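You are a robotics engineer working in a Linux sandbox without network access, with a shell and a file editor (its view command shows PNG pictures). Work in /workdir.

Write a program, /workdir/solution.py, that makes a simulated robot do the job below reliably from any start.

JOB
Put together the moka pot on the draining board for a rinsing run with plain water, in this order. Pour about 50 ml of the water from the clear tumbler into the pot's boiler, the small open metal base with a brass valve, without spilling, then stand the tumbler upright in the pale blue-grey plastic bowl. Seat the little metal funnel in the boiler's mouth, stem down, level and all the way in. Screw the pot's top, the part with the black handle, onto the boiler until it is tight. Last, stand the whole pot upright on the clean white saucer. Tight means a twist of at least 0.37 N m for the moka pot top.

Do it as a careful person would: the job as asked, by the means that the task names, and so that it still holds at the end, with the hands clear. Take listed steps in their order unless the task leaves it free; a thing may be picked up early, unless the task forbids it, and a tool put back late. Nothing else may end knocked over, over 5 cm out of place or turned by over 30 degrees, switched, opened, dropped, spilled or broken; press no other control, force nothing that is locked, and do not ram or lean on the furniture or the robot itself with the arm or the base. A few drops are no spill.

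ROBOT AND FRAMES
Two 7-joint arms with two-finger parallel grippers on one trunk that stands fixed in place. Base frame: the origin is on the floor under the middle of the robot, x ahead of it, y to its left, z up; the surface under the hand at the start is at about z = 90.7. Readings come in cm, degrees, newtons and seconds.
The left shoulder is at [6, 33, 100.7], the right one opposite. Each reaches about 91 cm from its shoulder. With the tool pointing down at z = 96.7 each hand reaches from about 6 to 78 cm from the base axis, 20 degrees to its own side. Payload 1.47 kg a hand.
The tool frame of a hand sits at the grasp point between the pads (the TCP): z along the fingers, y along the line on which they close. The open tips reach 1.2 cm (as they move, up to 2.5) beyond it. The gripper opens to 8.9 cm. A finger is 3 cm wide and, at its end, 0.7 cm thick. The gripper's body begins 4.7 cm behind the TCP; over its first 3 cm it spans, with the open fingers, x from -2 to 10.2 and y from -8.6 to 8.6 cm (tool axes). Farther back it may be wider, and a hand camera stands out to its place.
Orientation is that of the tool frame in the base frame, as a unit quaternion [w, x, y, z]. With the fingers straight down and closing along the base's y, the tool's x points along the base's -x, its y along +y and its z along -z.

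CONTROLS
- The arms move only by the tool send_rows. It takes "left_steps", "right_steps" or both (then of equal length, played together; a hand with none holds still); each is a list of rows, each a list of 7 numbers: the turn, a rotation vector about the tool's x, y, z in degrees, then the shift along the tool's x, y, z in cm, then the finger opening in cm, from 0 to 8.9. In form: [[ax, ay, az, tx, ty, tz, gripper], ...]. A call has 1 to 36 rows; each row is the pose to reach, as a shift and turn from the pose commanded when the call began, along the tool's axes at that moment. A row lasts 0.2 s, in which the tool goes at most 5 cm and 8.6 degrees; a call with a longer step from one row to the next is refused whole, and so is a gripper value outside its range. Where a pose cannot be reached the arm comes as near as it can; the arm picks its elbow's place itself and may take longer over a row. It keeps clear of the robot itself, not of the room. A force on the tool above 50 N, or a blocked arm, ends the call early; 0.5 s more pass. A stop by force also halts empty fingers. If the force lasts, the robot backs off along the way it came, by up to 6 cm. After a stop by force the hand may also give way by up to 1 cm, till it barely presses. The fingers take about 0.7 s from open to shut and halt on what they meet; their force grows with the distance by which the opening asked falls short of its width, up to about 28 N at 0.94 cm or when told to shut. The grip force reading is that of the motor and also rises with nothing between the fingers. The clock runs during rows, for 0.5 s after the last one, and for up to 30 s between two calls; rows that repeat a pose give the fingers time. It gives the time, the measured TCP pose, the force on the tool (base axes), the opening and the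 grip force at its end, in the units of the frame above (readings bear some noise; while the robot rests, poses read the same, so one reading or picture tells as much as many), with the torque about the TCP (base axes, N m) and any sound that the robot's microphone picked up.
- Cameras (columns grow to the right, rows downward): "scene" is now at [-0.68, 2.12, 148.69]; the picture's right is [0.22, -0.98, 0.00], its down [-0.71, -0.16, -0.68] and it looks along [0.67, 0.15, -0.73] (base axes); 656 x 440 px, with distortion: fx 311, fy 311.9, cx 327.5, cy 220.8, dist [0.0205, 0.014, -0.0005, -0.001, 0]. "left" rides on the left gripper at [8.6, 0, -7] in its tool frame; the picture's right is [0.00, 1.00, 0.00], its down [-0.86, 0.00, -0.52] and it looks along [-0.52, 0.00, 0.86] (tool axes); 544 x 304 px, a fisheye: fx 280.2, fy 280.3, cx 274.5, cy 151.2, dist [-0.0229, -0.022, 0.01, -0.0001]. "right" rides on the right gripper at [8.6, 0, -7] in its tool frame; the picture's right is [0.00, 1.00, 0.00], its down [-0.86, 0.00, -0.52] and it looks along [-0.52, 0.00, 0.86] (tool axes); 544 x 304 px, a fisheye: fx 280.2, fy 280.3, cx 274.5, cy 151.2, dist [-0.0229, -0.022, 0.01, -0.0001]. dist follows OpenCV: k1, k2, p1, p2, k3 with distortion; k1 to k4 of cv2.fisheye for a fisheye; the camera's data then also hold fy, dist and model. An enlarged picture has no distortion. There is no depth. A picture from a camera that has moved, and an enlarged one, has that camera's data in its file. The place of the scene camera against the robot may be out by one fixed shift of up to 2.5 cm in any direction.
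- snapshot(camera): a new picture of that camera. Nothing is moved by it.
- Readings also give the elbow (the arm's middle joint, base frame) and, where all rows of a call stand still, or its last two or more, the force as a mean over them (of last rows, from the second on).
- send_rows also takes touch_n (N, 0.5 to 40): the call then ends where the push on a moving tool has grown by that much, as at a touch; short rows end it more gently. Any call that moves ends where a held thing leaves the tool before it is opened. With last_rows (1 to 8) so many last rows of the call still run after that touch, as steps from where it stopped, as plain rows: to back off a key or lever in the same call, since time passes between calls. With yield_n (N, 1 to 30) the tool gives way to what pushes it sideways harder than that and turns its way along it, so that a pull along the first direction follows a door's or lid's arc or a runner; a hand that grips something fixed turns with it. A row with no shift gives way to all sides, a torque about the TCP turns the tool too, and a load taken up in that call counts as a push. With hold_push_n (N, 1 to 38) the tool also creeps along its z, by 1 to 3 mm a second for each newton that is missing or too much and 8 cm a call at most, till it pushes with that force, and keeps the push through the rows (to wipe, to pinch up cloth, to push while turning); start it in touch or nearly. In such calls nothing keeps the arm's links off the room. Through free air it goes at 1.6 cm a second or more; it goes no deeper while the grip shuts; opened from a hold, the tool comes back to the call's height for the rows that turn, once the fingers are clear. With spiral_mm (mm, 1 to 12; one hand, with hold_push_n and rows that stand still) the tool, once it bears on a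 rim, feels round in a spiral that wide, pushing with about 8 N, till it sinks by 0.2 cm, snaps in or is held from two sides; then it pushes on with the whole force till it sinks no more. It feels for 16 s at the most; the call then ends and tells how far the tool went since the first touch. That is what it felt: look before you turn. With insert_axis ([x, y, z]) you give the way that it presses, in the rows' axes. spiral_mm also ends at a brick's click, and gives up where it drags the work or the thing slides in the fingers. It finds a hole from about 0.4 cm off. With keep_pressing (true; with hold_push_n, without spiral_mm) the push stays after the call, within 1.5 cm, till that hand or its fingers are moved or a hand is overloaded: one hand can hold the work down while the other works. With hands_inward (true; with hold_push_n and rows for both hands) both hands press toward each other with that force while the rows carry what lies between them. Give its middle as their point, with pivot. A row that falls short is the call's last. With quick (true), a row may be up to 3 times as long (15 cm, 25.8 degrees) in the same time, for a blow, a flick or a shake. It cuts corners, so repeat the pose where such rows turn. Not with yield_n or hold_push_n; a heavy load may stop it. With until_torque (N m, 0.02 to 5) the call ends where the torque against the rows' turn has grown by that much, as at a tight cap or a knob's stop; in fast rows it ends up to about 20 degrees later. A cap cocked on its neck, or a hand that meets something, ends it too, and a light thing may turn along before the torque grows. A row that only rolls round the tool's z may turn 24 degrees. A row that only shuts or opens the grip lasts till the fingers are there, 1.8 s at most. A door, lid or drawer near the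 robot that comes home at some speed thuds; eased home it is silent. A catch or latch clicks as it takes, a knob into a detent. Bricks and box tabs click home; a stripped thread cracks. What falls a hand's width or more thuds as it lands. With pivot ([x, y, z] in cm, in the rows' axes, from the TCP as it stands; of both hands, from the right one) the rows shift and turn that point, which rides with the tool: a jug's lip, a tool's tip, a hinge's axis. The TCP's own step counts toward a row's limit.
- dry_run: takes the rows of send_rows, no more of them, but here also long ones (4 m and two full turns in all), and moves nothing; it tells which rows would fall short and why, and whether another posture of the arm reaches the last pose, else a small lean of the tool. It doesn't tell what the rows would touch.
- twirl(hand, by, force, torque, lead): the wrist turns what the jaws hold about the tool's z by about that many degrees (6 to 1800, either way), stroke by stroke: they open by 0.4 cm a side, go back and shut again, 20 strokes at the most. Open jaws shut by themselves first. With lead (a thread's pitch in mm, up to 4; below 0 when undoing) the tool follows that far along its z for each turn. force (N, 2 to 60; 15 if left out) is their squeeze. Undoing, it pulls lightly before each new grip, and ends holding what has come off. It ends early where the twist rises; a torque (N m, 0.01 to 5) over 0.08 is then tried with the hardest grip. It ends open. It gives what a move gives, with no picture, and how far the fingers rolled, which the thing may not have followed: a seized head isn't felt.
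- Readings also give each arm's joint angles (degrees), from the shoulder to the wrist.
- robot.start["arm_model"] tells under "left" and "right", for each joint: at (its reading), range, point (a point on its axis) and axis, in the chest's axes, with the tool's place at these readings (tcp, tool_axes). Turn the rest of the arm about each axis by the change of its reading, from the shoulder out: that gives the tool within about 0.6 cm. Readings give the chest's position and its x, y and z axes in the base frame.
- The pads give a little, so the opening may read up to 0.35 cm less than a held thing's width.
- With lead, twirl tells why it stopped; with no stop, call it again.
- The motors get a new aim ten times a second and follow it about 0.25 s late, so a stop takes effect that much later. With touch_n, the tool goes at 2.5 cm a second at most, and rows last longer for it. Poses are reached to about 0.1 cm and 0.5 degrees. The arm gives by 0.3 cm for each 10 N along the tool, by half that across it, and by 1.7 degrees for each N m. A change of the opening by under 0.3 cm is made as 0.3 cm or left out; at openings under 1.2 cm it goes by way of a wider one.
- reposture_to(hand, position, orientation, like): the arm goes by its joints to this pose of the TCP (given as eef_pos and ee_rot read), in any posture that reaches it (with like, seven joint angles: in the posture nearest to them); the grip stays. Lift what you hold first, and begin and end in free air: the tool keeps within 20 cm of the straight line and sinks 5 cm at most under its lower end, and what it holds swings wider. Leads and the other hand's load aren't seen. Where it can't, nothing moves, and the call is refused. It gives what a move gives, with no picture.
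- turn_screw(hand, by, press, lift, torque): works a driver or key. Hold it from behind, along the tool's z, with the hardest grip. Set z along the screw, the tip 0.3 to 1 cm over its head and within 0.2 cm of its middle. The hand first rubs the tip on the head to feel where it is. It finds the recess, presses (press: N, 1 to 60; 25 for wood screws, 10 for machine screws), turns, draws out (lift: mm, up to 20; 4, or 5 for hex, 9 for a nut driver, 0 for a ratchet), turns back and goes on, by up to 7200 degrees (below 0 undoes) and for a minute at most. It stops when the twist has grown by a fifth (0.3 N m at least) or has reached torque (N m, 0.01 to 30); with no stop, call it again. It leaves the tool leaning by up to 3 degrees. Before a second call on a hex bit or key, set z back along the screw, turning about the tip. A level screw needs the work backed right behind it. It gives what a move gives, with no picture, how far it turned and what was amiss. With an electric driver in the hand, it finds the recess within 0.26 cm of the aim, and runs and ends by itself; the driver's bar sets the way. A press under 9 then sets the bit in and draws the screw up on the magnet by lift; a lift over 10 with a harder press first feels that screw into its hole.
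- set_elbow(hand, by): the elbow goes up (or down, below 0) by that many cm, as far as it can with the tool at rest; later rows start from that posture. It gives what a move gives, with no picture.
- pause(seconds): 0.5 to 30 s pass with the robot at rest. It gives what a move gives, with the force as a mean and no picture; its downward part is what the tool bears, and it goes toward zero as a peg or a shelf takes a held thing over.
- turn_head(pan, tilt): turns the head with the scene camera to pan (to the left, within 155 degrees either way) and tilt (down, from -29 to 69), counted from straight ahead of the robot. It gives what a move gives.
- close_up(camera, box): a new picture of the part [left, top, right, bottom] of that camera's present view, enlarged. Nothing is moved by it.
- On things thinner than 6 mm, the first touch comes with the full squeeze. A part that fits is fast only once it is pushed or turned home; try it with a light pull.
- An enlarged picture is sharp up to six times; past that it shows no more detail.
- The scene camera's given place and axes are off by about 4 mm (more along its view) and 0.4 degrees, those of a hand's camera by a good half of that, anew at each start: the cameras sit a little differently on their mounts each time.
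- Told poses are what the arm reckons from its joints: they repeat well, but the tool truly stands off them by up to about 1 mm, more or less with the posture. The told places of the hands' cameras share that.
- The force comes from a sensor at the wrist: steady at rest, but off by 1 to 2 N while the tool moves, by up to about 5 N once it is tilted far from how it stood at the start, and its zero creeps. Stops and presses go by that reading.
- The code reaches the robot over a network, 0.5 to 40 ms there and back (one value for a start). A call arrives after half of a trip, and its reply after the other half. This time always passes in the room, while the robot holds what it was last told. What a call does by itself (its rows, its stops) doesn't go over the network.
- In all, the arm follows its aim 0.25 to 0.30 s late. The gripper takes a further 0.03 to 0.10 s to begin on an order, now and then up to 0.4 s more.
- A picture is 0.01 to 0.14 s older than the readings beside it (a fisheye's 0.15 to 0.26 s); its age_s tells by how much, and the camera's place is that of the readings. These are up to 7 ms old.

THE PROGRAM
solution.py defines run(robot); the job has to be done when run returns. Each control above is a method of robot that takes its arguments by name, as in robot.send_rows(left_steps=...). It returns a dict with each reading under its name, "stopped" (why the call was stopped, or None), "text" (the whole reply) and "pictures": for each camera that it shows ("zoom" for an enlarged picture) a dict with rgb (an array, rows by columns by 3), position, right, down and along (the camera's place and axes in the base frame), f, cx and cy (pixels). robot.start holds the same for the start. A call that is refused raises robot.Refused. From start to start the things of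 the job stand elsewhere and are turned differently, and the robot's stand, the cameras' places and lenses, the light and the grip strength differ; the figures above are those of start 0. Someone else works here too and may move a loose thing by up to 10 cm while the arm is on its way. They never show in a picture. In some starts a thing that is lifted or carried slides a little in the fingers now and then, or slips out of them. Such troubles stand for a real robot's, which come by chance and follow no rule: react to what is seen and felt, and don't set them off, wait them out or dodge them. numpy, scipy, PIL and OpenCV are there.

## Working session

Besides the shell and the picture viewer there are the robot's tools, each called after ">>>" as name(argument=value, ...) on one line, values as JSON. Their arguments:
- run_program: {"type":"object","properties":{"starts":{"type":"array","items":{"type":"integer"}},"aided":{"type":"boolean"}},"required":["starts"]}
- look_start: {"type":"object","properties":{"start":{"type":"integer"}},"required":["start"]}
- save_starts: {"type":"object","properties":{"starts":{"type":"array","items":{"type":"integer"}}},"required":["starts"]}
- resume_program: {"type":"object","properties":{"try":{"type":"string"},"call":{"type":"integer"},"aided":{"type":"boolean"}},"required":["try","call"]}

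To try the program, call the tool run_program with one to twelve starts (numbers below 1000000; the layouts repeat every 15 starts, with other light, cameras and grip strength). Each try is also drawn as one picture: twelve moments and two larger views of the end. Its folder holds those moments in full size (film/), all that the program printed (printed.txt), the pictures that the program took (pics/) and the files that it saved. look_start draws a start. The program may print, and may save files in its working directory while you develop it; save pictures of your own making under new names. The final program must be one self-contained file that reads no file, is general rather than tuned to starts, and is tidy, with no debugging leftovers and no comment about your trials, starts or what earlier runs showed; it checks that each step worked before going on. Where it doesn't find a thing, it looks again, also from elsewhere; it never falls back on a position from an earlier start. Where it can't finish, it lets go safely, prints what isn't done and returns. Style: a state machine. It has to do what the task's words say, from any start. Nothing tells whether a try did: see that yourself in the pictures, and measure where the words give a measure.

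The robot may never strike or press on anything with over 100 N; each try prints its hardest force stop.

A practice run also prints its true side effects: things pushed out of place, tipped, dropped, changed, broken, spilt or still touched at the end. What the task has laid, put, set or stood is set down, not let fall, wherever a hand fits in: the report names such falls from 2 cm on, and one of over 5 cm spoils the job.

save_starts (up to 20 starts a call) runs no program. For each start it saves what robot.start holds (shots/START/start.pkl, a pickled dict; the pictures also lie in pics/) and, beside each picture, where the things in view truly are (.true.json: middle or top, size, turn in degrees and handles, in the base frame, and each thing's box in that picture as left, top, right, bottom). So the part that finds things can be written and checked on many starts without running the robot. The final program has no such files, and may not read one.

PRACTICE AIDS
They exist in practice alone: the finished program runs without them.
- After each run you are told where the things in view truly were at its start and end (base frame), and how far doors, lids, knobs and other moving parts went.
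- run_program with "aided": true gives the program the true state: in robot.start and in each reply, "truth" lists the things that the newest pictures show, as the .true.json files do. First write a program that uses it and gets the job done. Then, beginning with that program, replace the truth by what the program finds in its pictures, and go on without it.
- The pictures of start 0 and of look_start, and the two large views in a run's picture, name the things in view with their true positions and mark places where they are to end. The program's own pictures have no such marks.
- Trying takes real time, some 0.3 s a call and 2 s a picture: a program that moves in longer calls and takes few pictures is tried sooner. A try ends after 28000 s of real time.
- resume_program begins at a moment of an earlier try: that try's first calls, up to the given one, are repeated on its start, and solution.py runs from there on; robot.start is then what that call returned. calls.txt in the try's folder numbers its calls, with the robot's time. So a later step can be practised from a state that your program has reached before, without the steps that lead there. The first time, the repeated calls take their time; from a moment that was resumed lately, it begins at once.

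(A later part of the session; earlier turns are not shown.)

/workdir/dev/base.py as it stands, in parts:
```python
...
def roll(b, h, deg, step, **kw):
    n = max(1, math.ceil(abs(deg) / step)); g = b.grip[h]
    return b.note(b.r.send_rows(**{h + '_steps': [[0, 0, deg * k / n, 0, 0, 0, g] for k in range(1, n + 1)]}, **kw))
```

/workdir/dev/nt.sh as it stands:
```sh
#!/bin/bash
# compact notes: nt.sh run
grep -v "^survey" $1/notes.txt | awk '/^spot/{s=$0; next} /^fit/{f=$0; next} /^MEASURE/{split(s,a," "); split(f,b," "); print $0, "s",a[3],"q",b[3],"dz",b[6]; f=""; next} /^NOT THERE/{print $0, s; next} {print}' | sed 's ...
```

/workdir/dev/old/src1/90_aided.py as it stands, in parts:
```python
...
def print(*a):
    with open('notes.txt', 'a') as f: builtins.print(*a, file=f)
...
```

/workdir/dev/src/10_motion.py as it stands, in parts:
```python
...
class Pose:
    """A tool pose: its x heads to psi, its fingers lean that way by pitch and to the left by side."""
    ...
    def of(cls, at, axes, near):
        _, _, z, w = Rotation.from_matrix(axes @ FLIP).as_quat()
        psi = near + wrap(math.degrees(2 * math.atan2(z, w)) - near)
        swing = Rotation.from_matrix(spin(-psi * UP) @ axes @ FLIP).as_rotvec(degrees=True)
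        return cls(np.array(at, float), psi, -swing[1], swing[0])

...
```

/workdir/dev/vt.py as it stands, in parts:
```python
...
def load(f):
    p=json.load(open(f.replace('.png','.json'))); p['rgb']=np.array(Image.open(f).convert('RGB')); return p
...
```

```bash
cd /workdir/dev; cat src/20_vision.py src/30_water.py src/35_eyes.py
```

```text
# ---------------------------------------------------------------- pictures

class Picture:
    """A picture of a hand's camera, plain (a fisheye) or enlarged, with that camera's place put right by shift."""

    def __init__(self, data, shift=np.zeros(3)):
        u, _, vt = np.linalg.svd(np.array([data['right'], data['down'], data['along']], float))
        self.axes, self.eye = u @ vt, np.array(data['position'], float) + shift
        self.focal = np.array([data['f'], data.get('fy') or data['f']])
        self.middle = np.array([data['cx'], data['cy']])
        self.bend = data['dist'] if data.get('model') == 'fisheye' else None
        self.rgb = cv2.GaussianBlur(np.asarray(data['rgb'], np.float32), (0, 0), 1.0 if self.bend is None else 0.6) + 8.0

    def pixels(self, points):
        seen = (points - self.eye) @ self.axes.T
        if self.bend is None:
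            return self.middle + self.focal * seen[..., :2] / np.maximum(seen[..., 2:], 1e-6)
        off_axis = np.linalg.norm(seen[..., :2], axis=-1, keepdims=True) + 1e-9
        angle = np.arctan2(off_axis, seen[..., 2:])
        bent = angle * np.polyval([*self.bend[::-1], 1.0], np.minimum(angle, 1.2) ** 2)
        return self.middle + self.focal * seen[..., :2] * bent / off_axis

    def hide(self, corners):
        """Blanks the part of the picture that a convex body covers."""
        hull = cv2.convexHull(np.clip(self.pixels(corners), -5000, 5000).astype(np.int32))
        cv2.fillConvexPoly(self.rgb, hull, (math.nan,) * 3)

    def colours(self, points, blur=0.0):
        """The colours at an array of points with two index axes, blurred over so many cm; nan outside the picture."""
        rgb = self.rgb
        if blur:
            distance = np.linalg.norm(points.mean(axis=(0, 1)) - self.eye)
            rgb = cv2.GaussianBlur(rgb, (0, 0), max(0.3, blur * self.focal[0] / distance))
        return cv2.remap(rgb, self.pixels(points).astype(np.float32), None, cv2.INTER_LINEAR,
                         borderValue=(math.nan,) * 3)


def plan(pictures, corner, cell, shape, z):
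    """The level plane at height z as seen from straight above: rows go along x, columns along y."""
    points = np.full((*shape, 3), z, np.float32)
    points[..., :2] = corner + cell * np.indices(shape).transpose(1, 2, 0)
    rgb = pictures[0].colours(points, 0.4 * cell)
    for picture in pictures[1:]:
        rgb = np.where(np.isnan(rgb), picture.colours(points, 0.4 * cell), rgb)
    return rgb


def brightness(rgb):
    return np.log(rgb.mean(axis=-1))


def blueness(rgb):
    return np.log(rgb[..., 2] / rgb[..., 0])


@dataclass(frozen=True)
class Ring:
    """A level ring of a thing and what shows there.

    Edges: 'rise' and 'fall' get brighter or darker outward, 'edge' does either.
    Tones, against the board: 'dark', 'blue', 'cool' (a little blue) and 'warm'.
    facing bounds the cosine between a point's outward direction and the way to the camera.
    """
    shows: str
    radius: float
    height: float
    weight: float = 1.0
    facing: tuple = (-1.0, 1.0)
    corners: int = 0
    turn: float = 0.0

    def points(self, count):
        """Points round the ring over the thing's foot, and the outward normal at each."""
        angles = (np.arange(count) + 0.5) * 2 * math.pi / count
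        across, radii = angles, np.full(count, self.radius)
        if self.corners:
            sector = 2 * math.pi / self.corners
            across = (angles // sector + 0.5) * sector
            radii = radii * math.cos(sector / 2) / np.cos(angles - across)
        angles, across = angles + math.radians(self.turn), across + math.radians(self.turn)
        points = np.column_stack([radii * np.cos(angles), radii * np.sin(angles), np.full(count, self.height)])
        return points, np.column_stack([np.cos(across), np.sin(across), np.zeros(count)])


# What gives each thing away in a wide search.
SIGNS = {
    'tumbler': [Ring('fall', 3.66, 9.2), Ring('rise', 4.03, 9.2)],
    'bowl': [Ring('edge', 7.4, 7.55), Ring('blue', 6.6, 7.55), Ring('blue', 3.5, 7.55, 0.5)],
    'boiler': [Ring('rise', 2.48, 5.5), Ring('dark', 1.7, 5.5), Ring('edge', 3.4, 0.2), Ring('warm', 2.9, 2.5)],
    'funnel': [Ring('rise', 2.3, 5.1, 0.5), Ring('edge', 2.3, 5.1, 0.5), Ring('rise', 1.9, 5.1),
               Ring('dark', 1.5, 5.1, 0.5)],
    'top': [Ring('edge', 3.56, 7.0), Ring('rise', 0.95, 10.0, 0.7), Ring('dark', 0.5, 10.0, 0.7)],
    'saucer': [Ring('edge', 7.5, 1.95), Ring('edge', 3.3, 1.0, 0.5), Ring('cool', 5.5, 1.95, 0.7)],
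}

# The sharp edges by which each thing is measured.
OUTLINE = {
    'tumbler': [Ring('rise', 3.96, 9.15, facing=(-1.0, 0.3)), Ring('fall', 3.73, 9.2, facing=(0.3, 1.0))],
    'bowl': [Ring('edge', 7.3, 7.55)],
    'boiler': [Ring('rise', 2.44, 5.5), Ring('edge', 2.215, 5.5, 0.6)],
    'funnel': [Ring('edge', 2.29, 5.1), Ring('edge', 1.95, 5.1)],
    'top': [Ring('edge', 3.7, 7.05, corners=10)],
    'saucer': [Ring('edge', 7.5, 1.95)],
    'base': [Ring('fall', 2.29, 5.65), Ring('edge', 1.95, 5.65)],
}
SIGNS['base'] = SIGNS['boiler']
SIGNS['pot'], OUTLINE['pot'] = ([replace(ring, height=ring.height + TOP_SEAT) for ring in rings['top']]
                                for rings in (SIGNS, OUTLINE))


def likeness(pictures, rings, low, high, z, cell):
    """How well the rings show for each place of the foot on a grid from low to high (0 to 1)."""
    size = np.ceil((np.asarray(high) - low) / cell).astype(int) + 1
    border = math.ceil(max(ring.radius for ring in rings) / cell) + 1
    total = np.zeros(size, np.float32)
    for ring in rings:
        rgb = plan(pictures, np.asarray(low) - border * cell, cell, tuple(size + 2 * border), z + ring.height)
        light, blue = brightness(rgb), blueness(rgb)
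        if np.isnan(light).all():
            continue
        if ring.shows in ('rise', 'fall', 'edge'):
            slopes = np.array(np.gradient(cv2.GaussianBlur(light, (0, 0), 0.7))) * 3.0
            if ring.shows == 'edge':
                tints = np.array(np.gradient(cv2.GaussianBlur(blue, (0, 0), 1.0))) * 4.0
                slopes = np.where((tints ** 2).sum(0) > (slopes ** 2).sum(0), tints, slopes)
            slopes = np.nan_to_num(slopes / np.sqrt((slopes ** 2).sum(0) + 0.07 ** 2))
            if ring.shows == 'edge':
                slopes = np.array([slopes[0] ** 2 - slopes[1] ** 2, 2 * slopes[0] * slopes[1]])
        else:
            darker, bluer = np.nanmedian(light) - light, blue - np.nanmedian(blue)
            tone = {'dark': (darker - 0.3) / 0.5, 'blue': (bluer - 0.08) / 0.1, 'warm': (-bluer - 0.02) / 0.1,
                    'cool': np.minimum(bluer / 0.05, (0.2 - bluer) / 0.05)}[ring.shows]
            tone = np.nan_to_num(np.clip(tone, 0, 1))
        points, normals = ring.points(40)
        for (i, j), (x, y, _) in zip(np.round(points[:, :2] / cell).astype(int) + border, normals):
            window = np.s_[..., i:i + size[0], j:j + size[1]]
            if ring.shows in ('rise', 'fall', 'edge'):
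                a, b = {'rise': (x, y), 'fall': (-x, -y), 'edge': (x * x - y * y, 2 * x * y)}[ring.shows]
                total += ring.weight * (a * slopes[0][window] + b * slopes[1][window])
            else:
                total += ring.weight * tone[window]
    return total / (40 * sum(ring.weight for ring in rings))


def peak(scores, low, cell):
    """The best score of a likeness map and its place."""
    return float(scores.max()), low + cell * np.array(np.unravel_index(scores.argmax(), scores.shape))


def trace(picture, rings, foot, axes, spread, reach=0.12):
    """Fits the rings to the edges near them.

    spread is how far x, y, z (cm) and the turns about them (degrees) may be off.
    Returns the foot, the axes and the share of the outline that lies on edges.
    """
    pivot = rings[0].height * UP
    parts = [ring.points(120) for ring in rings]
    points, normals = (np.concatenate(part) for part in zip(*parts))
    ring_of = [ring for ring in rings for _ in range(120)]
    toward = (picture.eye - foot) @ axes * [1, 1, 0]
    facing = normals @ toward / np.linalg.norm(toward)
    used = np.array([ring.facing[0] <= cosine <= ring.facing[1] for ring, cosine in zip(ring_of, facing)])
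    signs = np.array([{'rise': 1, 'fall': -1, 'edge': 0}[ring.shows] for ring in ring_of])[used, None]
    points, normals = points[used] - pivot, normals[used]
    spread = np.asarray(spread, float)

    def placed(change):
        turned = spin(change[3:] * spread[3:]) @ axes
        return foot + axes @ pivot + change[:3] * spread[:3], turned

    change = np.zeros(6)
    for window in (reach, 0.75 * reach, 0.5 * reach, 0.5 * reach):
        middle, turned = placed(change)
        at, out = middle + points @ turned.T, normals @ turned.T
        offsets = np.linspace(-window, window, 17)
        line = at[:, None] + offsets[:, None] * out[:, None]
        inner, outer = (picture.colours(line + side * 0.03 * out[:, None]) for side in (-1, 1))
        step = np.nan_to_num(outer - inner)
        strength = np.where(signs == 0, np.sqrt((step ** 2).mean(-1)), signs * step.mean(-1))
        index, best = np.arange(len(at)), strength[:, 1:-1].argmax(1) + 1
        before, peak, after = (strength[index, best + k] for k in (-1, 0, 1))
        contrast = peak / np.nan_to_num((inner + outer).mean(-1)[index, best] / 2, nan=1e3)
        weights = np.clip((contrast - 0.015) / 0.05, 0, 1) * (peak > before) * (peak > after)
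        fraction = 0.5 * (before - after) / np.minimum(before - 2 * peak + after, -1e-6) * (weights > 0)
        edges = picture.pixels(at + (offsets[best] + fraction * (offsets[1] - offsets[0]))[:, None] * out)
        along = picture.pixels(at + 0.01 * np.cross(turned[:, 2], out)) - picture.pixels(at)
        across = along[:, ::-1] * [1, -1] / np.linalg.norm(along, axis=1, keepdims=True)
        tolerance = 0.15 * reach * np.linalg.norm(along, axis=1).mean() / 0.01

        def misses(trial):
            middle, turned = placed(trial)
            return ((picture.pixels(middle + points @ turned.T) - edges) * across).sum(1) / tolerance

        change = least_squares(lambda trial: np.concatenate([weights * misses(trial), 0.5 * trial]),
                               change, loss='cauchy').x
    middle, turned = placed(change)
    return middle - turned @ pivot, turned, float(np.mean((weights > 0.2) * (np.abs(misses(change)) < 1.5)))


def narrow_down(picture, rings, foot, axes, spread, leeway):
    """Searches finely round a rough place, nearer and farther by the share leeway too, and fits the rings there."""
    cell = 0.025 + rings[0].radius / 200
    ray = foot + rings[0].height * UP - picture.eye
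    turned = [replace(ring, turn=bearing(axes[:, 0])) for ring in rings]
    found = []
    for share in np.arange(-leeway, leeway + 0.001, 0.015):
        x, y, z = foot + share * ray
        low = np.array([x, y]) - 0.7
        score, place = peak(likeness([picture], turned, low, low + 1.4, z, cell), low, cell)
        found.append((score, np.array([*place, z])))
    return trace(picture, rings, best(found), axes, spread, 2.5 * cell)


def handle_heading(pictures, foot, name):
    """The way in which the black handle of the top or of the whole pot points; None for other things."""
    if name not in ('top', 'pot'):
        return None
    foot, headings = foot + (name == 'pot') * TOP_SEAT * UP, np.arange(0, 360, 3)
    points = np.array([[foot + radius * heading(angle) + height * UP for angle in headings]
                       for radius, height in ((4.9, 7.0), (5.5, 6.7), (5.7, 5.5))])
    light = np.mean([np.nan_to_num(brightness(picture.colours(points)), nan=5.0) for picture in pictures], axis=(0, 1))
    light = sum(np.roll(light, k) * (4 - abs(k)) for k in range(-3, 4))
    return wrap(float(headings[light.argmin()]))


# ---------------------------------------------------------------- water

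FLOOR = 1.2


def bore(height):
    """The tumbler's inner radius at a height above its foot."""
    return 3.27 + 0.05 * height


def volume_at(level):
    heights = np.linspace(FLOOR, level, 20)
    return float(np.mean(math.pi * bore(heights) ** 2) * (level - FLOOR))


def kept_at(tilt):
    """The volume that the tumbler holds below its lip at a tilt."""
    top = SIZE['tumbler'][1]
    heights = np.linspace(FLOOR, top, 200)
    radii = bore(heights)
    chord = np.clip((bore(top) - (top - heights) / math.tan(math.radians(tilt))) / radii, -1, 1)
    return float(np.mean(radii ** 2 * (np.arccos(chord) - chord * np.sqrt(1 - chord ** 2))) * (top - FLOOR))


def tilt_keeping(volume):
    return brentq(lambda tilt: kept_at(tilt) - np.clip(volume, 2, 280), 5, 89)


def water_level(picture, foot, axis):
    """How high the water stands in the upright tumbler, by its edge as seen through the mouth; None if unseen."""
    rim = foot + SIZE['tumbler'][1] * axis
    heights = np.arange(FLOOR, 8.6, 0.03)
    angles = np.linspace(0, 2 * math.pi, 90, endpoint=False)
    wall = (foot + heights[:, None, None] * axis
            + bore(heights)[:, None, None] * np.column_stack([np.cos(angles), np.sin(angles), 0 * angles]))
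    ways = wall - picture.eye
    in_mouth = picture.eye + ways * ((rim[2] - picture.eye[2]) / ways[..., 2:])
    rgb = np.log(picture.colours(wall))
    rgb[np.linalg.norm(in_mouth - rim, axis=-1) > 3.5] = math.nan
    teal = rgb[..., 1] + 0.5 * rgb[..., 2] - 1.75 * rgb[..., 0]
    drops = teal[:-8] - teal[8:]
    scores = [np.median(row[row == row]) if (row == row).sum() > 15 else 0.0 for row in drops]
    level = heights[4 + np.argmax(scores)]
    for _ in range(2):
        ring = Ring('rise', bore(level), level)
        found, _, quality = trace(picture, [ring], foot + level * (axis - UP), np.eye(3),
                                  [0.2, 0.2, 0.3, 0.01, 0.01, 0.01], 0.1)
        level += 0.85 * (found[2] - foot[2])
    return level, max(scores), quality, heights[4 + np.argmax(scores)]


# ---------------------------------------------------------------- finding things

@dataclass
class Sighting:
    """A fit of a thing's outline, with the axes of the tool and the camera's ray to the outline."""
    thing: Thing
    tool_axes: np.ndarray
    ray: np.ndarray

    def at_height(self, z):
        foot = self.thing.foot
        return replace(self.thing, foot=foot + self.ray * (z - foot[2]) / self.ray[2])


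class Eyes:
    """Finds and measures things with the hands' cameras."""
    FIELD = np.array([31.0, -42.0]), np.array([83.0, 47.0])
    LEAST = {'bowl': 0.5, 'saucer': 0.42, 'tumbler': 0.38, 'pot': 0.5, 'top': 0.5,
             'base': 0.5, 'boiler': 0.55, 'funnel': 0.6}

    def __init__(self, link):
        self.link = link
        self.errors = {'left': np.zeros(3), 'right': np.zeros(3)}

    def develop(self, arm, data):
        """The picture with the camera's place put right and the hand's own fingers blanked."""
        pose, half = arm.pose, arm.reading('opening') / 2
        picture = Picture(data, pose.axes @ self.errors[arm.side])
        tip = 2.7 - 1.3 * (2 * half / WIDE) ** 3
        for side in (-1, 1):
            corners = [(x, side * (half + y), z) for x in (-1.65, 1.65)
                       for y, z in ((-0.2, tip), (1.0, tip), (-0.2, -4.0), (3.5, -4.0), (1.9, -1.0))]
            picture.hide(pose.at + np.array(corners) @ pose.axes.T)
        return picture

    def look(self, arm):
        self.link('pause', seconds=0.5)
        return self.develop(arm, self.link('snapshot', camera=arm.side)['pictures'][arm.side])

    def enlarge(self, arm, middle, half):
        half = float(np.clip(half, 45, 150))
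        u, v = np.clip(middle, half, [543 - half, 303 - half]).tolist()
        reply = self.link('close_up', camera=arm.side, box=[u - half, v - half, u + half, v + half])
        return self.develop(arm, reply['pictures']['zoom'])

    def overview(self, arm):
        """Pictures of all that the camera sees: enlarged, plain, and with the fingers shut to see behind them."""
        arm.grip(0.0)
        behind = self.look(arm)
        arm.grip(WIDE)
        whole = self.look(arm)
        return [self.enlarge(arm, (u, 110), 110) for u in (172, 372)] + [whole, behind]

    @staticmethod
    def rule_out(scores, low, cell, name, others):
        """Clears the places of a likeness map at which the thing would stand in another."""
        places = np.asarray(low) + cell * np.indices(scores.shape).transpose(1, 2, 0)
        for other in others:
            scores[np.linalg.norm(places - other.foot[:2], axis=-1) < SIZE[name][0] + SIZE[other.name][0] - 2.0] = 0
        return places

    def survey(self, views, names, known):
        """Those of the named things that show in the overviews; one seen before counts more near its last place."""
        (low, high), cell, found = self.FIELD, 0.14, {}
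        for name in (name for name in self.LEAST if name in names):
            maps = [likeness(view, SIGNS[name], low, high, on_board([0, 0])[2], cell) for view in views]
            scores = np.mean([cv2.dilate(scores, np.ones((5, 5))) for scores in maps], axis=0)
            places = self.rule_out(scores, low, cell, name, found.values())
            if name in known:
                scores -= 0.15 * (np.linalg.norm(places - known[name].foot[:2], axis=-1) > 12.0)
            score, place = peak(scores, low, cell)
            note('survey', name, score, place)  #D
            if score > self.LEAST[name]:
                foot = on_board(place)
                found[name] = Thing(name, foot, handle_heading([view[2] for view in views], foot, name))
        return found

    def spot(self, picture, known, others, within):
        """Where a thing shows best near its known place, or None."""
        cell, low = 0.12, known.foot[:2] - within
        scores = np.max([likeness([picture], SIGNS[known.name], low, low + 2 * within, known.foot[2] + off, cell)
                         for off in (-0.25, 0.0, 0.25)], axis=0)
        nearby = [other for other in others if apart(other.foot, known.foot) > 2.5]
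        places = self.rule_out(scores, low, cell, known.name, nearby)
        scores -= 0.1 * (np.linalg.norm(places - known.foot[:2], axis=-1) > 1.5)
        score, place = peak(scores, low, cell)
        note('spot', known.name, score, place - known.foot[:2])  #D
        return known.foot + on_board(place) - on_board(known.foot) if score > self.LEAST[known.name] else None

    def still_there(self, arm, known, others, slack=0.7):
        foot = self.spot(self.look(arm), known, others, 11.0)
        return foot is not None and apart(foot, known.foot) < slack

    def sight(self, arm, known, others):
        """Fits a thing's outline in an enlarged picture; None if it isn't seen."""
        picture, name = self.look(arm), known.name
        foot = self.spot(picture, known, others, 11.0)
        if foot is None:
            return None
        ring = OUTLINE[name][0]
        outline = picture.pixels(foot + replace(ring, radius=ring.radius + 1.0).points(24)[0])
        zoom = self.enlarge(arm, (outline.min(0) + outline.max(0)) / 2, np.ptp(outline, axis=0).max() / 2)
        handle = handle_heading([picture], foot, name)
        spread = [0.3, 0.3, 0.3, 0.01, 0.01, 0.01 if handle is None else 5.0]
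        leeway = 0.015 if self.errors[arm.side].any() else 0.075
        fitted, axes, quality = narrow_down(zoom, OUTLINE[name], foot, spin((handle or 0.0) * UP), spread, leeway)
        note('fit', name, quality, fitted - foot)  #D
        if quality < 0.25 or abs(fitted[2] - foot[2]) > 1.5:
            return None
        ray = fitted + ring.height * UP - zoom.eye
        return Sighting(Thing(name, fitted, None if handle is None else bearing(axes[:, 0])),
                        arm.pose.axes, ray / np.linalg.norm(ray))

    def measure(self, arm, known, others):
        """Where a thing stands exactly; None if it isn't seen."""
        sighting = self.sight(arm, known, others)
        if sighting is None:
            return None
        return sighting.at_height(known.foot[2] + on_board(sighting.thing.foot)[2] - on_board(known.foot)[2])

    def calibrate(self, arm, sightings):
        """Works out how far a camera sits off its told place, from sightings of one thing from opposite sides."""
        def misses(unknown):
            offs = [seen.thing.foot + seen.tool_axes @ unknown[:3] - on_board(unknown[3:]) for seen in sightings]
            return np.concatenate([off - 0.85 * (off @ seen.ray) * seen.ray for off, seen in zip(offs, sightings)])

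        error = self.errors[arm.side] + least_squares(misses, [0, 0, 0, *sightings[0].thing.foot[:2]]).x[:3]
        note('calibrated', arm.side, error)  #D
        if np.linalg.norm(error[:2]) > 0.9:
            raise Trouble(f'the {sightings[0].thing.name} is seen at two places')
        self.errors[arm.side] = error

    def held_tumbler(self, arm):
        """Measures how the tumbler sits in the upright side grip; returns the water in it, in ml."""
        self.link('pause', seconds=1.0)
        picture, pose, load = self.look(arm), arm.pose, arm.load
        foot, cell = load.carried(pose).foot, 0.06
        low = foot[:2] - 1.5
        (_, place), z = max(((peak(likeness([picture], SIGNS['tumbler'], low, low + 3.0, z, cell), low, cell), z)
                             for z in foot[2] + np.linspace(-1.2, 0.4, 9)), key=lambda pair: pair[0][0])
        fitted, axes, quality = trace(picture, OUTLINE['tumbler'], np.array([*place, z]), np.eye(3),
                                      [0.3, 0.3, 0.3, 2.0, 2.0, 0.01])
        level = water_level(picture, fitted, axes[:, 2])
        note('held', quality, pose.axes.T @ (fitted + 9.2 * axes[:, 2] - foot - 9.2 * UP), pose.axes.T @ axes[:, 2] - load.axis, level)  #D
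        return volume_at(level[0])
```

```bash
cd /workdir/dev; cat vt.py; cat logs.py; cat mont.py; ls ../runs/024_start50 | head -20
```

```text
import sys,json,glob,os,time
sys.path.insert(0,'/workdir/dev')
from logs import entries
from PIL import Image
src=''.join(open('/workdir/dev/src/'+f).read() for f in ('10_motion.py','20_vision.py','30_water.py','35_eyes.py','40_job.py','90_aided.py'))
exec(src)
def note(*a): pass
def load(f):
    p=json.load(open(f.replace('.png','.json'))); p['rgb']=np.array(Image.open(f).convert('RGB')); return p
def pose_of(e): return Pose.of(e['at'],Rotation.from_quat(np.roll(e['rot'],-1)).as_matrix(),0)
def arm_of(e): return type('A',(),dict(pose=pose_of(e),side=e['side'],reading=lambda k:e['opening'],load=e.get('load') and isinstance(e['load'],list) and Load(e['load'][0],np.array(e['load'][1]),np.array(e['load'][2]),e['opening'],e['load'][3])))
def pic_of(e):
    E=Eyes(None); E.errors[e['side']]=np.array(e.get('err') or [0,0,0.]); return E.develop(arm_of(e),load(e['pic']))
def draw(pic,rings,foot,axes,img=None,col=(0,255,0)):
    if img is None: img=np.ascontiguousarray(np.clip(pic.rgb-8,0,255).astype(np.uint8))
    for r in rings:
        for u,v in pic.pixels(foot+r.points(60)[0]@axes.T):
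            if abs(u)<2000 and abs(v)<2000: cv2.circle(img,(int(round(u)),int(round(v))),1,col,-1)
    return img
np.set_printoptions(precision=2,suppress=True,linewidth=200)
def peaks(scores, low, cell, count):
    scores, found, gap = scores.copy(), [], round(2.0 / cell)
    for _ in range(count):
        i, j = np.unravel_index(scores.argmax(), scores.shape)
        found.append((float(scores[i, j]), np.asarray(low) + cell * np.array([i, j])))
        scores[max(0, i - gap):i + gap + 1, max(0, j - gap):j + gap + 1] = -1
    return found
import json,glob,os,re
def entries(run):
    """log entries of a run, each with its picture's path"""
    L=json.load(open(run+'/log.json'))
    pics=sorted([f for f in glob.glob(run+'/pics/*.png') if not os.path.basename(f).startswith('000_')],key=lambda f:int(os.path.basename(f).split('_')[0]))
    pics=pics[-len(L):]
    for e,f in zip(L,pics): e['pic']=f
    return L
if __name__=='__main__':
    import sys
    for e in entries(sys.argv[1]):
        print(os.path.basename(e['pic']),e['tag'],e['side'],e['load'],e['at'],e['time'],[(t['name'][9:12],t['centre'],t['tilt']) for t in e['truth'] if t['name'] in('moka pot funnel','moka pot boiler')] if len(sys.argv)>2 else '')
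import sys
from PIL import Image, ImageDraw
def mont(files,out,cols=3,w=520):
    ims=[Image.open(f).convert('RGB') if isinstance(f,str) else f for f in files]
    ims=[i.resize((w,int(i.height*w/i.width)),Image.LANCZOS) for i in ims]
    h=max(i.height for i in ims); rows=(len(ims)+cols-1)//cols
    M=Image.new('RGB',(w*cols,h*rows))
    for k,i in enumerate(ims):
        if isinstance(files[k],str): ImageDraw.Draw(i).text((3,3),'/'.join(files[k].split('/')[-3:]),fill=(255,255,0))
        M.paste(i,(w*(k%cols),h*(k//cols)))
    M.save(out)
if __name__=='__main__':
    mont(sys.argv[4:],sys.argv[1],int(sys.argv[2]),int(sys.argv[3]))
calls.jsonl
calls.txt
film
film.png
log.json
notes.txt
pics
printed.txt
solution.py
```

```bash
cd /workdir; echo 50; dev/nt.sh runs/024_start50 | tail -22; echo; echo 51; dev/nt.sh runs/024_start51 | sed -n '/== take_top/,$p' | head -40
```

```text
50
stroke 0 [0.17 -0.04 10.70] 0.08 [-0.80 -2.60 10.70]
HAND stroke top [0.02 -0.01 -0.04] tilt 0 exp 0 w 6.97 t 293.10 call 218
regrip 6.97
stroke 1 [0.21 0.17 10.50] 0.07 [0.10 -0.20 10.40]
stroke 1 [0.26 0.07 10.46] 0.06 [1.60 0.00 11.30]
stroke 1 [0.23 0.18 10.41] 0.15 [-0.70 -0.50 11.50]
HAND stroke top [0.05 -0.06 -0.17] tilt 0 exp 1 w 6.97 t 314.30 call 229
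regrip 6.97
stroke 2 [0.35 0.33 10.57] 0.10 [0.60 0.20 12.40]
stroke 2 [0.58 0.11 10.55] 0.15 [2.50 -2.70 12.30]
stroke 2 [0.33 0.37 10.54] 0.12 [-0.30 0.00 11.20]
HAND stroke top [0.01 0.01 -0.07] tilt 0 exp 0 w 6.97 t 335.30 call 241
boiler weight 1.43
== tighten 341.80
HAND pot up top [-0.02 -0.06 -0.08] tilt 1 exp 0 w 6.97 t 350.80 call 250
TWIST 6.81 7:0.35 10:0.44 13:0.50 16:0.59
== serve 374.10
MEASURE saucer right [0.09 0.02 -0.00]  s 0.76 q 0.87 dz -0.11]
   ! 384.50 send_rows  heard: thud, thud
HAND lowering top [-0.07 -0.02 -0.04] tilt 1 exp 0 w 6.97 t 388.60 call 278
lower pot -0.05
MEASURE pot right [0.08 0.14 0.04] -0.24  s 0.85 q 0.82 dz -0.04]

51
== take_top 239.80
MEASURE top right [0.03 -0.06 0.03] -0.08  s 0.86 q 0.94 dz -0.01]
HAND lifted top [0.01 -0.01 0.08] tilt 0 exp 0 w 7.00 t 255.60 call 193
== set_top 255.60
   ! 257.30 send_rows stopped in row 6 (right hand): the held thing left the tool; the commanded pose is now the measured one
TROUBLE the top slipped out of the fingers
== recover 257.30
== look_round 265.60
== take_top 284.30
   MOVED top [60.96 -8.43 90.63] [48.16 -6.01 89.83] hand right [60.92 -11.93 110.91] t 297.80
   MOVED top [60.96 -8.43 90.63] [48.16 -6.01 89.83] hand right [60.92 -11.93 110.91] t 297.80
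MEASURE top right None FAILED s 0.37 q  dz 
TROUBLE the top is not where it was
== recover 297.80
== look_round 304.90
== take_top 321.30
   MOVED top [60.96 -8.43 90.63] [48.16 -6.01 89.83] hand right [60.97 -11.93 110.91] t 334.00
   MOVED top [60.96 -8.43 90.63] [48.16 -6.01 89.83] hand right [60.97 -11.93 110.91] t 334.00
MEASURE top right None FAILED s 0.40 q  dz 
TROUBLE the top is not where it was
== give_up 334.00
```

View /workdir/runs/024_start50/film.png

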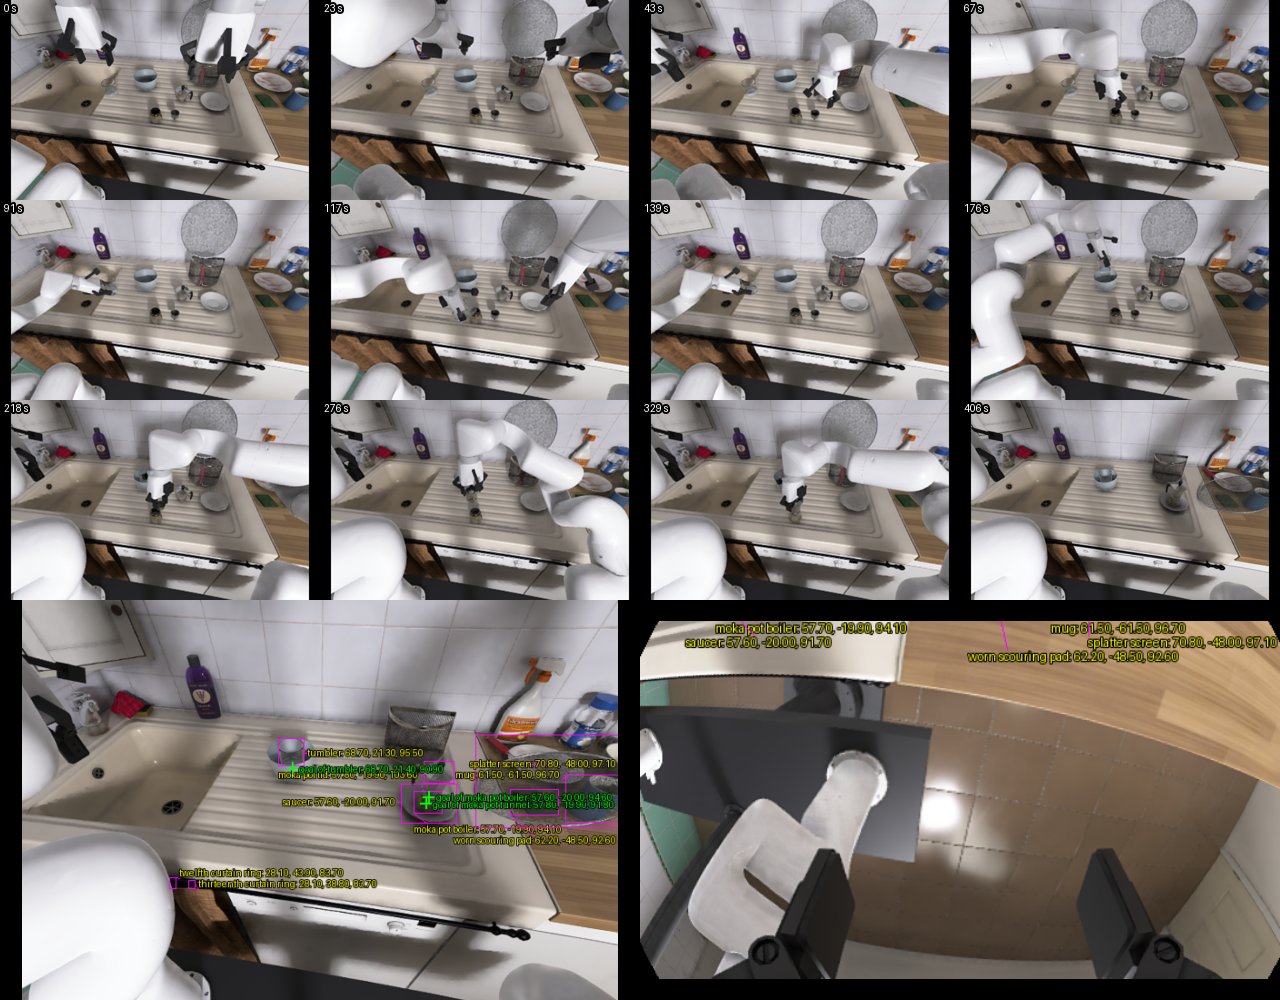

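```bash
cd /workdir; cat > dev/cj.py <<'E'
import sys,json,numpy as np
sys.path.insert(0,'/workdir/dev')
exec(open('/workdir/dev/src/10_motion.py').read())
run,t0,t1=sys.argv[1],float(sys.argv[2]),float(sys.argv[3]); side=sys.argv[4]
for l in open(run+'/calls.jsonl'):
    r=json.loads(l)
    if 'time_s' not in r or not t0<=r['time_s']<=t1 or side+'_eef_pos' not in r: continue
    p=Pose.of(r[side+'_eef_pos'],Rotation.from_quat(np.roll(r[side+'_ee_rot'],-1)).as_matrix(),0)
    print(r['n'],r['time_s'],r['c'][:5],r[side+'_eef_pos'],'%.0f %.1f %.1f'%(p.psi,p.pitch,p.side),'w',r[side+'_opening'],'g',r[side+'_grip_force'],'F',r[side+'_contact_force'],*(['el',r[side+'_elbow']] if len(sys.argv)>5 else []),{k:v for k,v in r['o'].items() if k!='seconds'} or '',(r.get('stopped') or '')[:40])
E
python3 dev/cj.py runs/024_start50 372 392 right e; python3 - <<'E'
import json,glob
for s in (50,46,47,48,49,51,52,53,54,55,58,59):
    L=json.load(open(f'/workdir/runs/024_start{s}/log.json'))
    got={}
    for e in L[:12]:
        for t in e.get('truth') or []:
            if 'screen' in t['name'] or 'basket' in t['name'] or 'caddy' in t['name']: got[t['name']]=t
    print(s,[(k,v.get('centre'),v.get('size'),v.get('yaw'),v.get('tilt')) for k,v in got.items()])
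E
```

```text
265 374.1 send_ [46.03, -3.02, 119.18] 97 0.3 -0.2 w 6.97 g 27.5 F [-0.1, -0.2, -2.7] el [15.78, -28.11, 128.39]  
266 379.1 send_ [69.54, -17.58, 107.52] 104 -0.0 -4.1 w 6.97 g 28.0 F [-3.8, 0.5, 5.2] el [29.01, -29.27, 119.2]  
267 380.0 send_ [69.54, -17.58, 107.48] 104 -0.1 -4.2 w 6.97 g 28.0 F [-7.2, 0.7, 10.4] el [29.01, -29.28, 119.3]  
268 380.7 send_ [69.77, -17.63, 107.46] 103 -0.2 -4.4 w 6.97 g 28.2 F [-7.5, 0.6, 15.6] el [29.09, -29.3, 119.11]  
269 381.7 pause [69.77, -17.63, 107.45] 103 -0.2 -4.4 w 6.97 g 28.1 F [-7.1, 0.5, 15.7] el [29.09, -29.3, 119.11]  
272 384.5 send_ [58.04, -20.17, 103.63] 103 -0.3 1.3 w 6.97 g 27.5 F [-0.1, -0.2, -2.7] el [17.81, -32.69, 128.01]  
273 385.4 send_ [57.83, -19.98, 105.02] 104 -0.4 0.1 w 6.97 g 28.1 F [0.0, -0.2, -2.7] el [17.09, -32.58, 128.3]  
274 386.2 send_ [57.98, -20.08, 105.0] 103 0.2 0.1 w 6.97 g 27.8 F [-0.2, -0.2, -2.6] el [17.2, -32.69, 128.3]  
275 387.1 send_ [57.87, -19.97, 103.84] 104 -0.2 -0.5 w 6.97 g 28.3 F [0.0, -0.4, -2.3] el [16.92, -32.57, 128.4]  
276 387.9 send_ [57.87, -20.04, 103.65] 104 -0.1 0.2 w 6.97 g 28.4 F [-0.1, -0.2, -2.6] el [17.19, -32.59, 128.29]  
277 388.6 send_ [57.88, -20.02, 103.79] 104 -0.1 0.2 w 6.97 g 28.2 F [-0.1, -0.2, -2.7] el [17.19, -32.59, 128.29]  
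50 [('mesh basket', [77.2, -15.8, 98.3], [20.4, 11.2, 15.2], -90.0, 0)]
46 [('mesh basket', [75.0, -7.4, 98.3], [20.4, 11.2, 15.2], -90.0, 0)]
47 []
48 []
49 [('mesh basket', [75.0, -19.5, 98.3], [20.4, 11.2, 15.2], -90.0, 0)]
51 [('mesh basket', [80.0, -22.4, 98.3], [20.4, 11.2, 15.2], -90.0, 0)]
52 [('mesh basket', [75.0, -12.1, 98.3], [20.4, 11.2, 15.2], -90.0, 0)]
53 []
54 [('mesh basket', [85.0, -13.9, 98.3], [20.4, 11.2, 15.2], -90.0, 0)]
55 [('mesh basket', [70.2, -25.9, 98.7], [20.4, 11.2, 15.2], -90.0, 4)]
58 [('mesh basket', [71.5, -25.9, 98.3], [20.4, 11.2, 15.2], -90.0, 0), ('splatter screen', [80.3, -23.8, 111.8], [32.2, 49.2, 1.0], -90.0, 57)]
59 [('mesh basket', [80.0, -20.6, 98.3], [20.4, 11.2, 15.2], -90.0, 0)]
```

```bash
cd /workdir; python3 dev/cj.py runs/024_start51 250 258 right; sed -n 190,196p runs/024_start51/calls.txt | cut -c1-200; cat runs/024_start51/printed.txt | tail -20 | cut -c1-300
```

```text
188 251.3 send_ [61.04, -8.4, 96.52] 90 -0.2 -0.0 w 8.83 g 0.1 F [0.2, 0.1, -0.3] {'touch_n': 4.0} 
189 252.1 send_ [61.01, -8.52, 96.65] 90 -0.0 0.0 w 8.83 g 0.1 F [0.2, 0.4, -0.3]  
191 254.2 send_ [61.02, -8.49, 96.76] 90 -0.0 0.0 w 7.0 g 24.3 F [0.6, 0.5, 1.9]  
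192 255.6 send_ [61.01, -8.49, 98.24] 90 -0.0 0.0 w 7.0 g 24.5 F [0.0, 0.1, -1.8]  
194 257.3 send_ [60.96, -8.46, 107.04] 90 -0.0 0.0 w 0.79 g 2.7 F [-0.1, 0.3, -0.7]  stopped in row 6 (right hand): the held 
190 252.1 s snapshot
191 254.2 s send_rows
192 255.6 s send_rows
193 255.6 s snapshot
194 257.3 s send_rows
195 257.4 s snapshot
196 257.4 s snapshot
Stopped because the top is not where it was. Not done: screwing the top on; tightening the top; standing the pot on the saucer.
```

```bash
cd /workdir; ls runs | wc -l; grep -l "left the tool" runs/*/notes.txt runs/*/printed.txt runs/*/calls.jsonl 2>/dev/null; echo; grep -h "left the tool" runs/*/notes.txt runs/*/printed.txt | cut -c1-120; echo; for r in runs/02[0-4]*; do echo $r $(grep -h "^HAND" $r/notes.txt 2>/dev/null | awk '{gsub(/[\[\]]/,""); for(i=1;i<=NF;i++) if($i=="tilt"){a=$(i-3);b=$(i-2);c=$(i-1);t=$(i+1);e=$(i+3); if(a*a+b*b+c*c>0.12 || (t-e)*(t-e)>9) printf "%s/%s(%s,%s,%s;%s-%s) ",$2,$(i-4),a,b,c,t,e}}'); done | cut -c1-330
```

```text
56
runs/024_start51/notes.txt
runs/024_start58/notes.txt
runs/024_start51/calls.jsonl
runs/024_start58/calls.jsonl

   ! 257.30 send_rows stopped in row 6 (right hand): the held thing left the tool; the commanded pose is now the measure
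   ! 215.20 send_rows stopped in row 14 (left hand): the held thing left the tool; the commanded pose is now the measure

runs/020_start16
runs/020_start17
runs/020_start18
runs/020_start19
runs/020_start20
runs/020_start21
runs/020_start22
runs/020_start23
runs/020_start24
runs/020_start25
runs/020_start26
runs/020_start27
runs/021_start31
runs/021_start32
runs/021_start33
runs/021_start34
runs/021_start35
runs/021_start36
runs/021_start38
runs/021_start39
runs/021_start40
runs/021_start42
runs/021_start43
runs/021_start44
runs/022_start45
runs/023_start45
runs/024_start46
runs/024_start47
runs/024_start48
runs/024_start49 lifted/top(0.04,0.11,0.26;4-0) over/top(0.07,0.20,0.39;9-0) stroke/top(-0.01,0.29,0.20;10-1)
runs/024_start50
runs/024_start51
runs/024_start52 over/top(0.04,0.17,0.31;5-1) stroke/top(-16.12,7.32,-1.08;144-0) stroke/top(-15.83,7.45,1.05;144-1) over/top(-8.24,18.23,5.94;144-0) lowering/top(12.14,25.31,0.26;144-1)
runs/024_start53 lifted/funnel(-0.14,0.14,-0.03;4-0) over/funnel(-0.09,0.17,-0.01;4-0)
runs/024_start54
runs/024_start55
runs/024_start58 ready/tumbler(0.23,-0.03,0.48;49-49) poured/tumbler(0.55,-0.00,0.66;46-49) ready/tumbler(0.95,-0.03,0.94;53-58)
runs/024_start59
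```

```bash
cd /workdir; cat dev/lay.py; ls shots | tr '\n' ' '
```

```text
import json,glob,math,numpy as np
names={'tumbler':'tumbler','moka pot boiler':'boiler','moka pot funnel':'funnel','moka pot lid':'top','saucer':'saucer','small plastic bowl':'bowl','suds bowl':'bowl','mesh basket':'basket'}
def layout(i):
    T={}
    for f in glob.glob('/workdir/shots/%d/pics/*.true.json'%i):
        for t in json.load(open(f))['things']:
            if t['name'] in names: T[names[t['name']]]=t.get('centre',t.get('top'))
    return T
if __name__=='__main__':
    for i in range(15):
        T=layout(i); s='%2d '%i
        for n in ('tumbler','bowl','boiler','funnel','top','saucer','basket'):
            if n in T:
                x,y,_=T[n]; s+='%s(%4.1f,%5.1f) L%2.0f R%2.0f | '%(n[:3],x,y,math.hypot(x-6,y-33),math.hypot(x-6,y+33))
            else: s+=n[:3]+' '*20+' | '
        print(s)
0 1 10 11 12 13 14 2 3 4 5 6 7 8 9 
```

```bash
cd /workdir; python3 dev/lay.py | sed 's/ L[0-9 ][0-9] R[0-9 ][0-9]//g'; python3 - <<'E'
import json,glob
for i in (0,5,10,13):
    seen={}
    for f in glob.glob('/workdir/shots/%d/pics/*.true.json'%i):
        for t in json.load(open(f))['things']:
            c=t.get('centre',t.get('top'))
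            if c and c[2]>89 and -60<c[1]<70: seen[t['name']]=(c,t.get('size'))
    print(i,seen)
E
```

```text
 0 tum(54.1, 30.7) | bow                     | boi(42.8, 10.3) | fun(65.7,-11.3) | top(61.0,  3.1) | sau(45.9,-13.5) | bas                     | 
 1 tum(44.0, 34.7) | bow                     | boi(42.3, 15.7) | fun(40.0,  0.5) | top(56.0,  6.6) | sau(54.6,-17.0) | bas                     | 
 2 tum(47.8, 34.3) | bow                     | boi(54.0, 17.6) | fun(39.3, 20.2) | top(56.0,  1.2) | sau(49.0,-21.3) | bas                     | 
 3 tum(46.5, 27.2) | bow                     | boi(42.3,  5.7) | fun(36.6, 18.7) | top(56.0,  1.0) | sau(44.6,-20.9) | bas                     | 
 4 tum(61.0, 25.6) | bow(55.8,  9.9) | boi(38.5,  7.7) | fun(36.6,-16.1) | top(56.0, -5.5) | sau(57.8,-29.6) | bas                     | 
 5 tum(56.9, 40.2) | bow                     | boi(42.5, 10.6) | fun(43.1,  0.9) | top(58.2, -1.9) | sau(57.8,-20.0) | bas                     | 
 6 tum(42.4, 22.0) | bow(67.3,  8.3) | boi(51.1,  7.9) | fun(45.9, -4.1) | top(61.0, -8.4) | sau(45.6,-22.8) | bas                     | 
 7 tum(40.8, 30.0) | bow                     | boi(39.3, 17.8) | fun(50.0, 11.6) | top(56.0,  1.9) | sau(46.1,-21.0) | bas                     | 
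 8 tum(56.6, 11.4) | bow(61.1, 27.5) | boi(41.1,  8.7) | fun(44.9, 21.5) | top(56.0, -2.3) | sau(42.2, -7.2) | bas                     | 
 9 tum(47.4, 27.7) | bow                     | boi(60.9, 13.2) | fun(49.3,  9.6) | top                     | sau(68.0,-22.3) | bas                     | 
10 tum(48.5, 17.0) | bow(68.1,  9.3) | boi(38.5,  5.3) | fun(39.4,-14.8) | top(50.7,-11.9) | sau(48.8,-28.6) | bas                     | 
11 tum(50.5, 38.6) | bow                     | boi(47.7, 12.9) | fun(42.0,  0.2) | top(61.0,  4.7) | sau(59.8,-17.7) | bas                     | 
12 tum(42.2, 30.9) | bow                     | boi(51.5,  8.3) | fun(49.4, -4.1) | top(58.2, -6.9) | sau(53.2,-25.6) | bas                     | 
13 tum(46.6, 25.6) | bow(61.9, 26.2) | boi(38.3, -4.6) | fun(56.7, -3.3) | top(52.6,-11.9) | sau(54.3,-30.9) | bas                     | 
14 tum(45.7, 26.8) | bow                     | boi(50.2,-14.3) | fun(53.0, 10.6) | top(61.0, -6.6) | sau(51.9,-29.6) | bas                     | 
0 {'tumbler': ([54.1, 30.7, 95.0], [8.0, 7.8, 9.2]), 'moka pot boiler': ([42.8, 10.3, 93.3], [6.9, 7.0, 5.5]), 'moka pot funnel': ([65.7, -11.3, 93.2], [4.7, 4.5, 5.1]), 'moka boiler': ([42.8, 10.2, 90.9], [4.6, 4.6]), 'saucer': ([45.9, -13.5, 91.7], [15.0, 14.8, 2.0]), 'moka pot lid': ([61.0, 3.1, 98.3], None), 'moka pot top': ([61.0, 1.8, 94.0], [9.8, 7.0, 6.9])}
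5 {'tumbler': ([56.9, 40.2, 94.9], [8.0, 7.8, 9.2]), 'moka pot boiler': ([42.5, 10.6, 93.3], [6.9, 7.0, 5.5]), 'moka pot funnel': ([43.1, 0.9, 93.1], [4.7, 4.5, 5.1]), 'moka boiler': ([42.5, 10.6, 90.9], [4.6, 4.6]), 'saucer': ([57.8, -20.0, 91.7], [15.0, 14.8, 2.0]), 'moka pot lid': ([58.2, -1.9, 98.3], None), 'moka pot top': ([58.2, -3.2, 94.1], [9.8, 7.0, 6.9])}
10 {'tumbler': ([48.5, 17.0, 95.0], [8.0, 7.8, 9.2]), 'moka pot boiler': ([38.5, 5.3, 93.3], [6.9, 7.0, 5.5]), 'moka pot funnel': ([39.4, -14.8, 93.2], [4.7, 4.5, 5.1]), 'moka boiler': ([38.5, 5.3, 90.9], [4.6, 4.6]), 'saucer': ([48.8, -28.6, 91.7], [15.0, 14.8, 2.0]), 'moka pot lid': ([50.7, -11.9, 98.3], None), 'moka pot top': ([50.7, -13.2, 94.1], [9.8, 7.0, 6.9]), 'small plastic bowl': ([68.1, 9.3, 94.3], [14.8, 14.4, 7.6])}
13 {'tumbler': ([46.6, 25.6, 95.0], [8.0, 7.8, 9.2]), 'moka pot boiler': ([38.3, -4.6, 93.3], [6.9, 7.0, 5.5]), 'suds bowl': ([61.9, 26.2, 90.8], [8.6, 8.6]), 'moka pot funnel': ([56.7, -3.3, 93.1], [4.7, 4.5, 5.1]), 'moka boiler': ([38.3, -4.6, 91.0], [4.6, 4.6]), 'saucer': ([54.3, -30.9, 91.8], [15.0, 14.8, 2.0]), 'moka pot lid': ([52.6, -11.9, 98.3], None), 'moka pot top': ([52.6, -13.2, 94.1], [9.8, 7.0, 6.9]), 'small plastic bowl': ([61.9, 26.2, 94.1], [14.8, 14.4, 7.6])}
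```

```bash
cd /workdir; for r in 020 021; do for d in runs/${r}_*; do echo $d $(grep -c . $d/printed.txt) $(grep -i -h "slip\|lost\|left the\|thud" $d/printed.txt $d/notes.txt 2>/dev/null| head -3 | cut -c1-100); done; done; echo; dev/nt.sh runs/024_start49 | sed -n '/== take_top/,$p' | head -30
```

```text
runs/020_start16 1
runs/020_start17 1
runs/020_start18 1
runs/020_start19 1
runs/020_start20 1
runs/020_start21 1
runs/020_start22 1
runs/020_start23 1
runs/020_start24 1
runs/020_start25 1
runs/020_start26 1
runs/020_start27 1
runs/021_start31 20
runs/021_start32 20
runs/021_start33 20
runs/021_start34 20
runs/021_start35 20
runs/021_start36 20
runs/021_start38 20
runs/021_start39 1
runs/021_start40 20
runs/021_start42 20
runs/021_start43 20
runs/021_start44 1

== take_top 244.20
MEASURE top right [0.02 -0.05 0.06] 0.10  s 0.87 q 0.98 dz -0.01]
HAND lifted top [0.04 0.11 0.26] tilt 4 exp 0 w 6.97 t 262.00 call 205
== set_top 262.00
MEASURE base right [0.11 0.14 0.04]  s 0.68 q 0.99 dz 0.10]
HAND over base top [0.07 0.20 0.39] tilt 9 exp 0 w 6.88 t 275.10 call 212
top short [0.01 0.01 1.81]
== run_thread 279.70
stroke 0 [0.13 0.08 12.22] 0.07 [0.80 -1.50 11.80]
stroke 0 [-0.04 0.27 12.20] 0.03 [-1.40 1.10 9.90]
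stroke 0 [0.31 0.17 12.22] 0.08 [3.40 1.10 11.60]
HAND stroke top [-0.01 0.29 0.20] tilt 10 exp 1 w 6.88 t 288.50 call 218
regrip 7.29
stroke 1 [0.52 0.33 10.42] 0.02 [1.70 0.00 11.80]
stroke 1 [0.60 0.15 10.36] 0.07 [0.20 -3.00 12.20]
stroke 1 [0.40 0.24 10.30] 0.06 [-1.60 -2.40 11.80]
HAND stroke top [-0.07 -0.05 -0.25] tilt 0 exp 0 w 7.29 t 310.30 call 230
regrip 7.29
stroke 2 [0.46 0.41 10.54] 0.07 [1.10 0.80 9.30]
stroke 2 [0.47 0.39 10.49] 0.07 [1.30 1.50 10.80]
stroke 2 [0.55 0.42 10.43] 0.15 [1.60 -0.30 12.60]
HAND stroke top [0.03 0.03 -0.14] tilt 0 exp 1 w 7.29 t 331.30 call 242
boiler weight 1.73
== tighten 337.50
HAND pot up top [-0.04 -0.02 -0.15] tilt 1 exp 1 w 7.29 t 346.60 call 251
TWIST 6.81 7:0.36 10:0.44 13:0.49 16:0.57
== serve 371.50
MEASURE saucer right [0.06 0.15 0.07]  s 0.75 q 0.63 dz -0.38]
HAND lowering top [-0.05 0.00 -0.11] tilt 1 exp 0 w 7.29 t 384.20 call 278
lower pot -0.26
```

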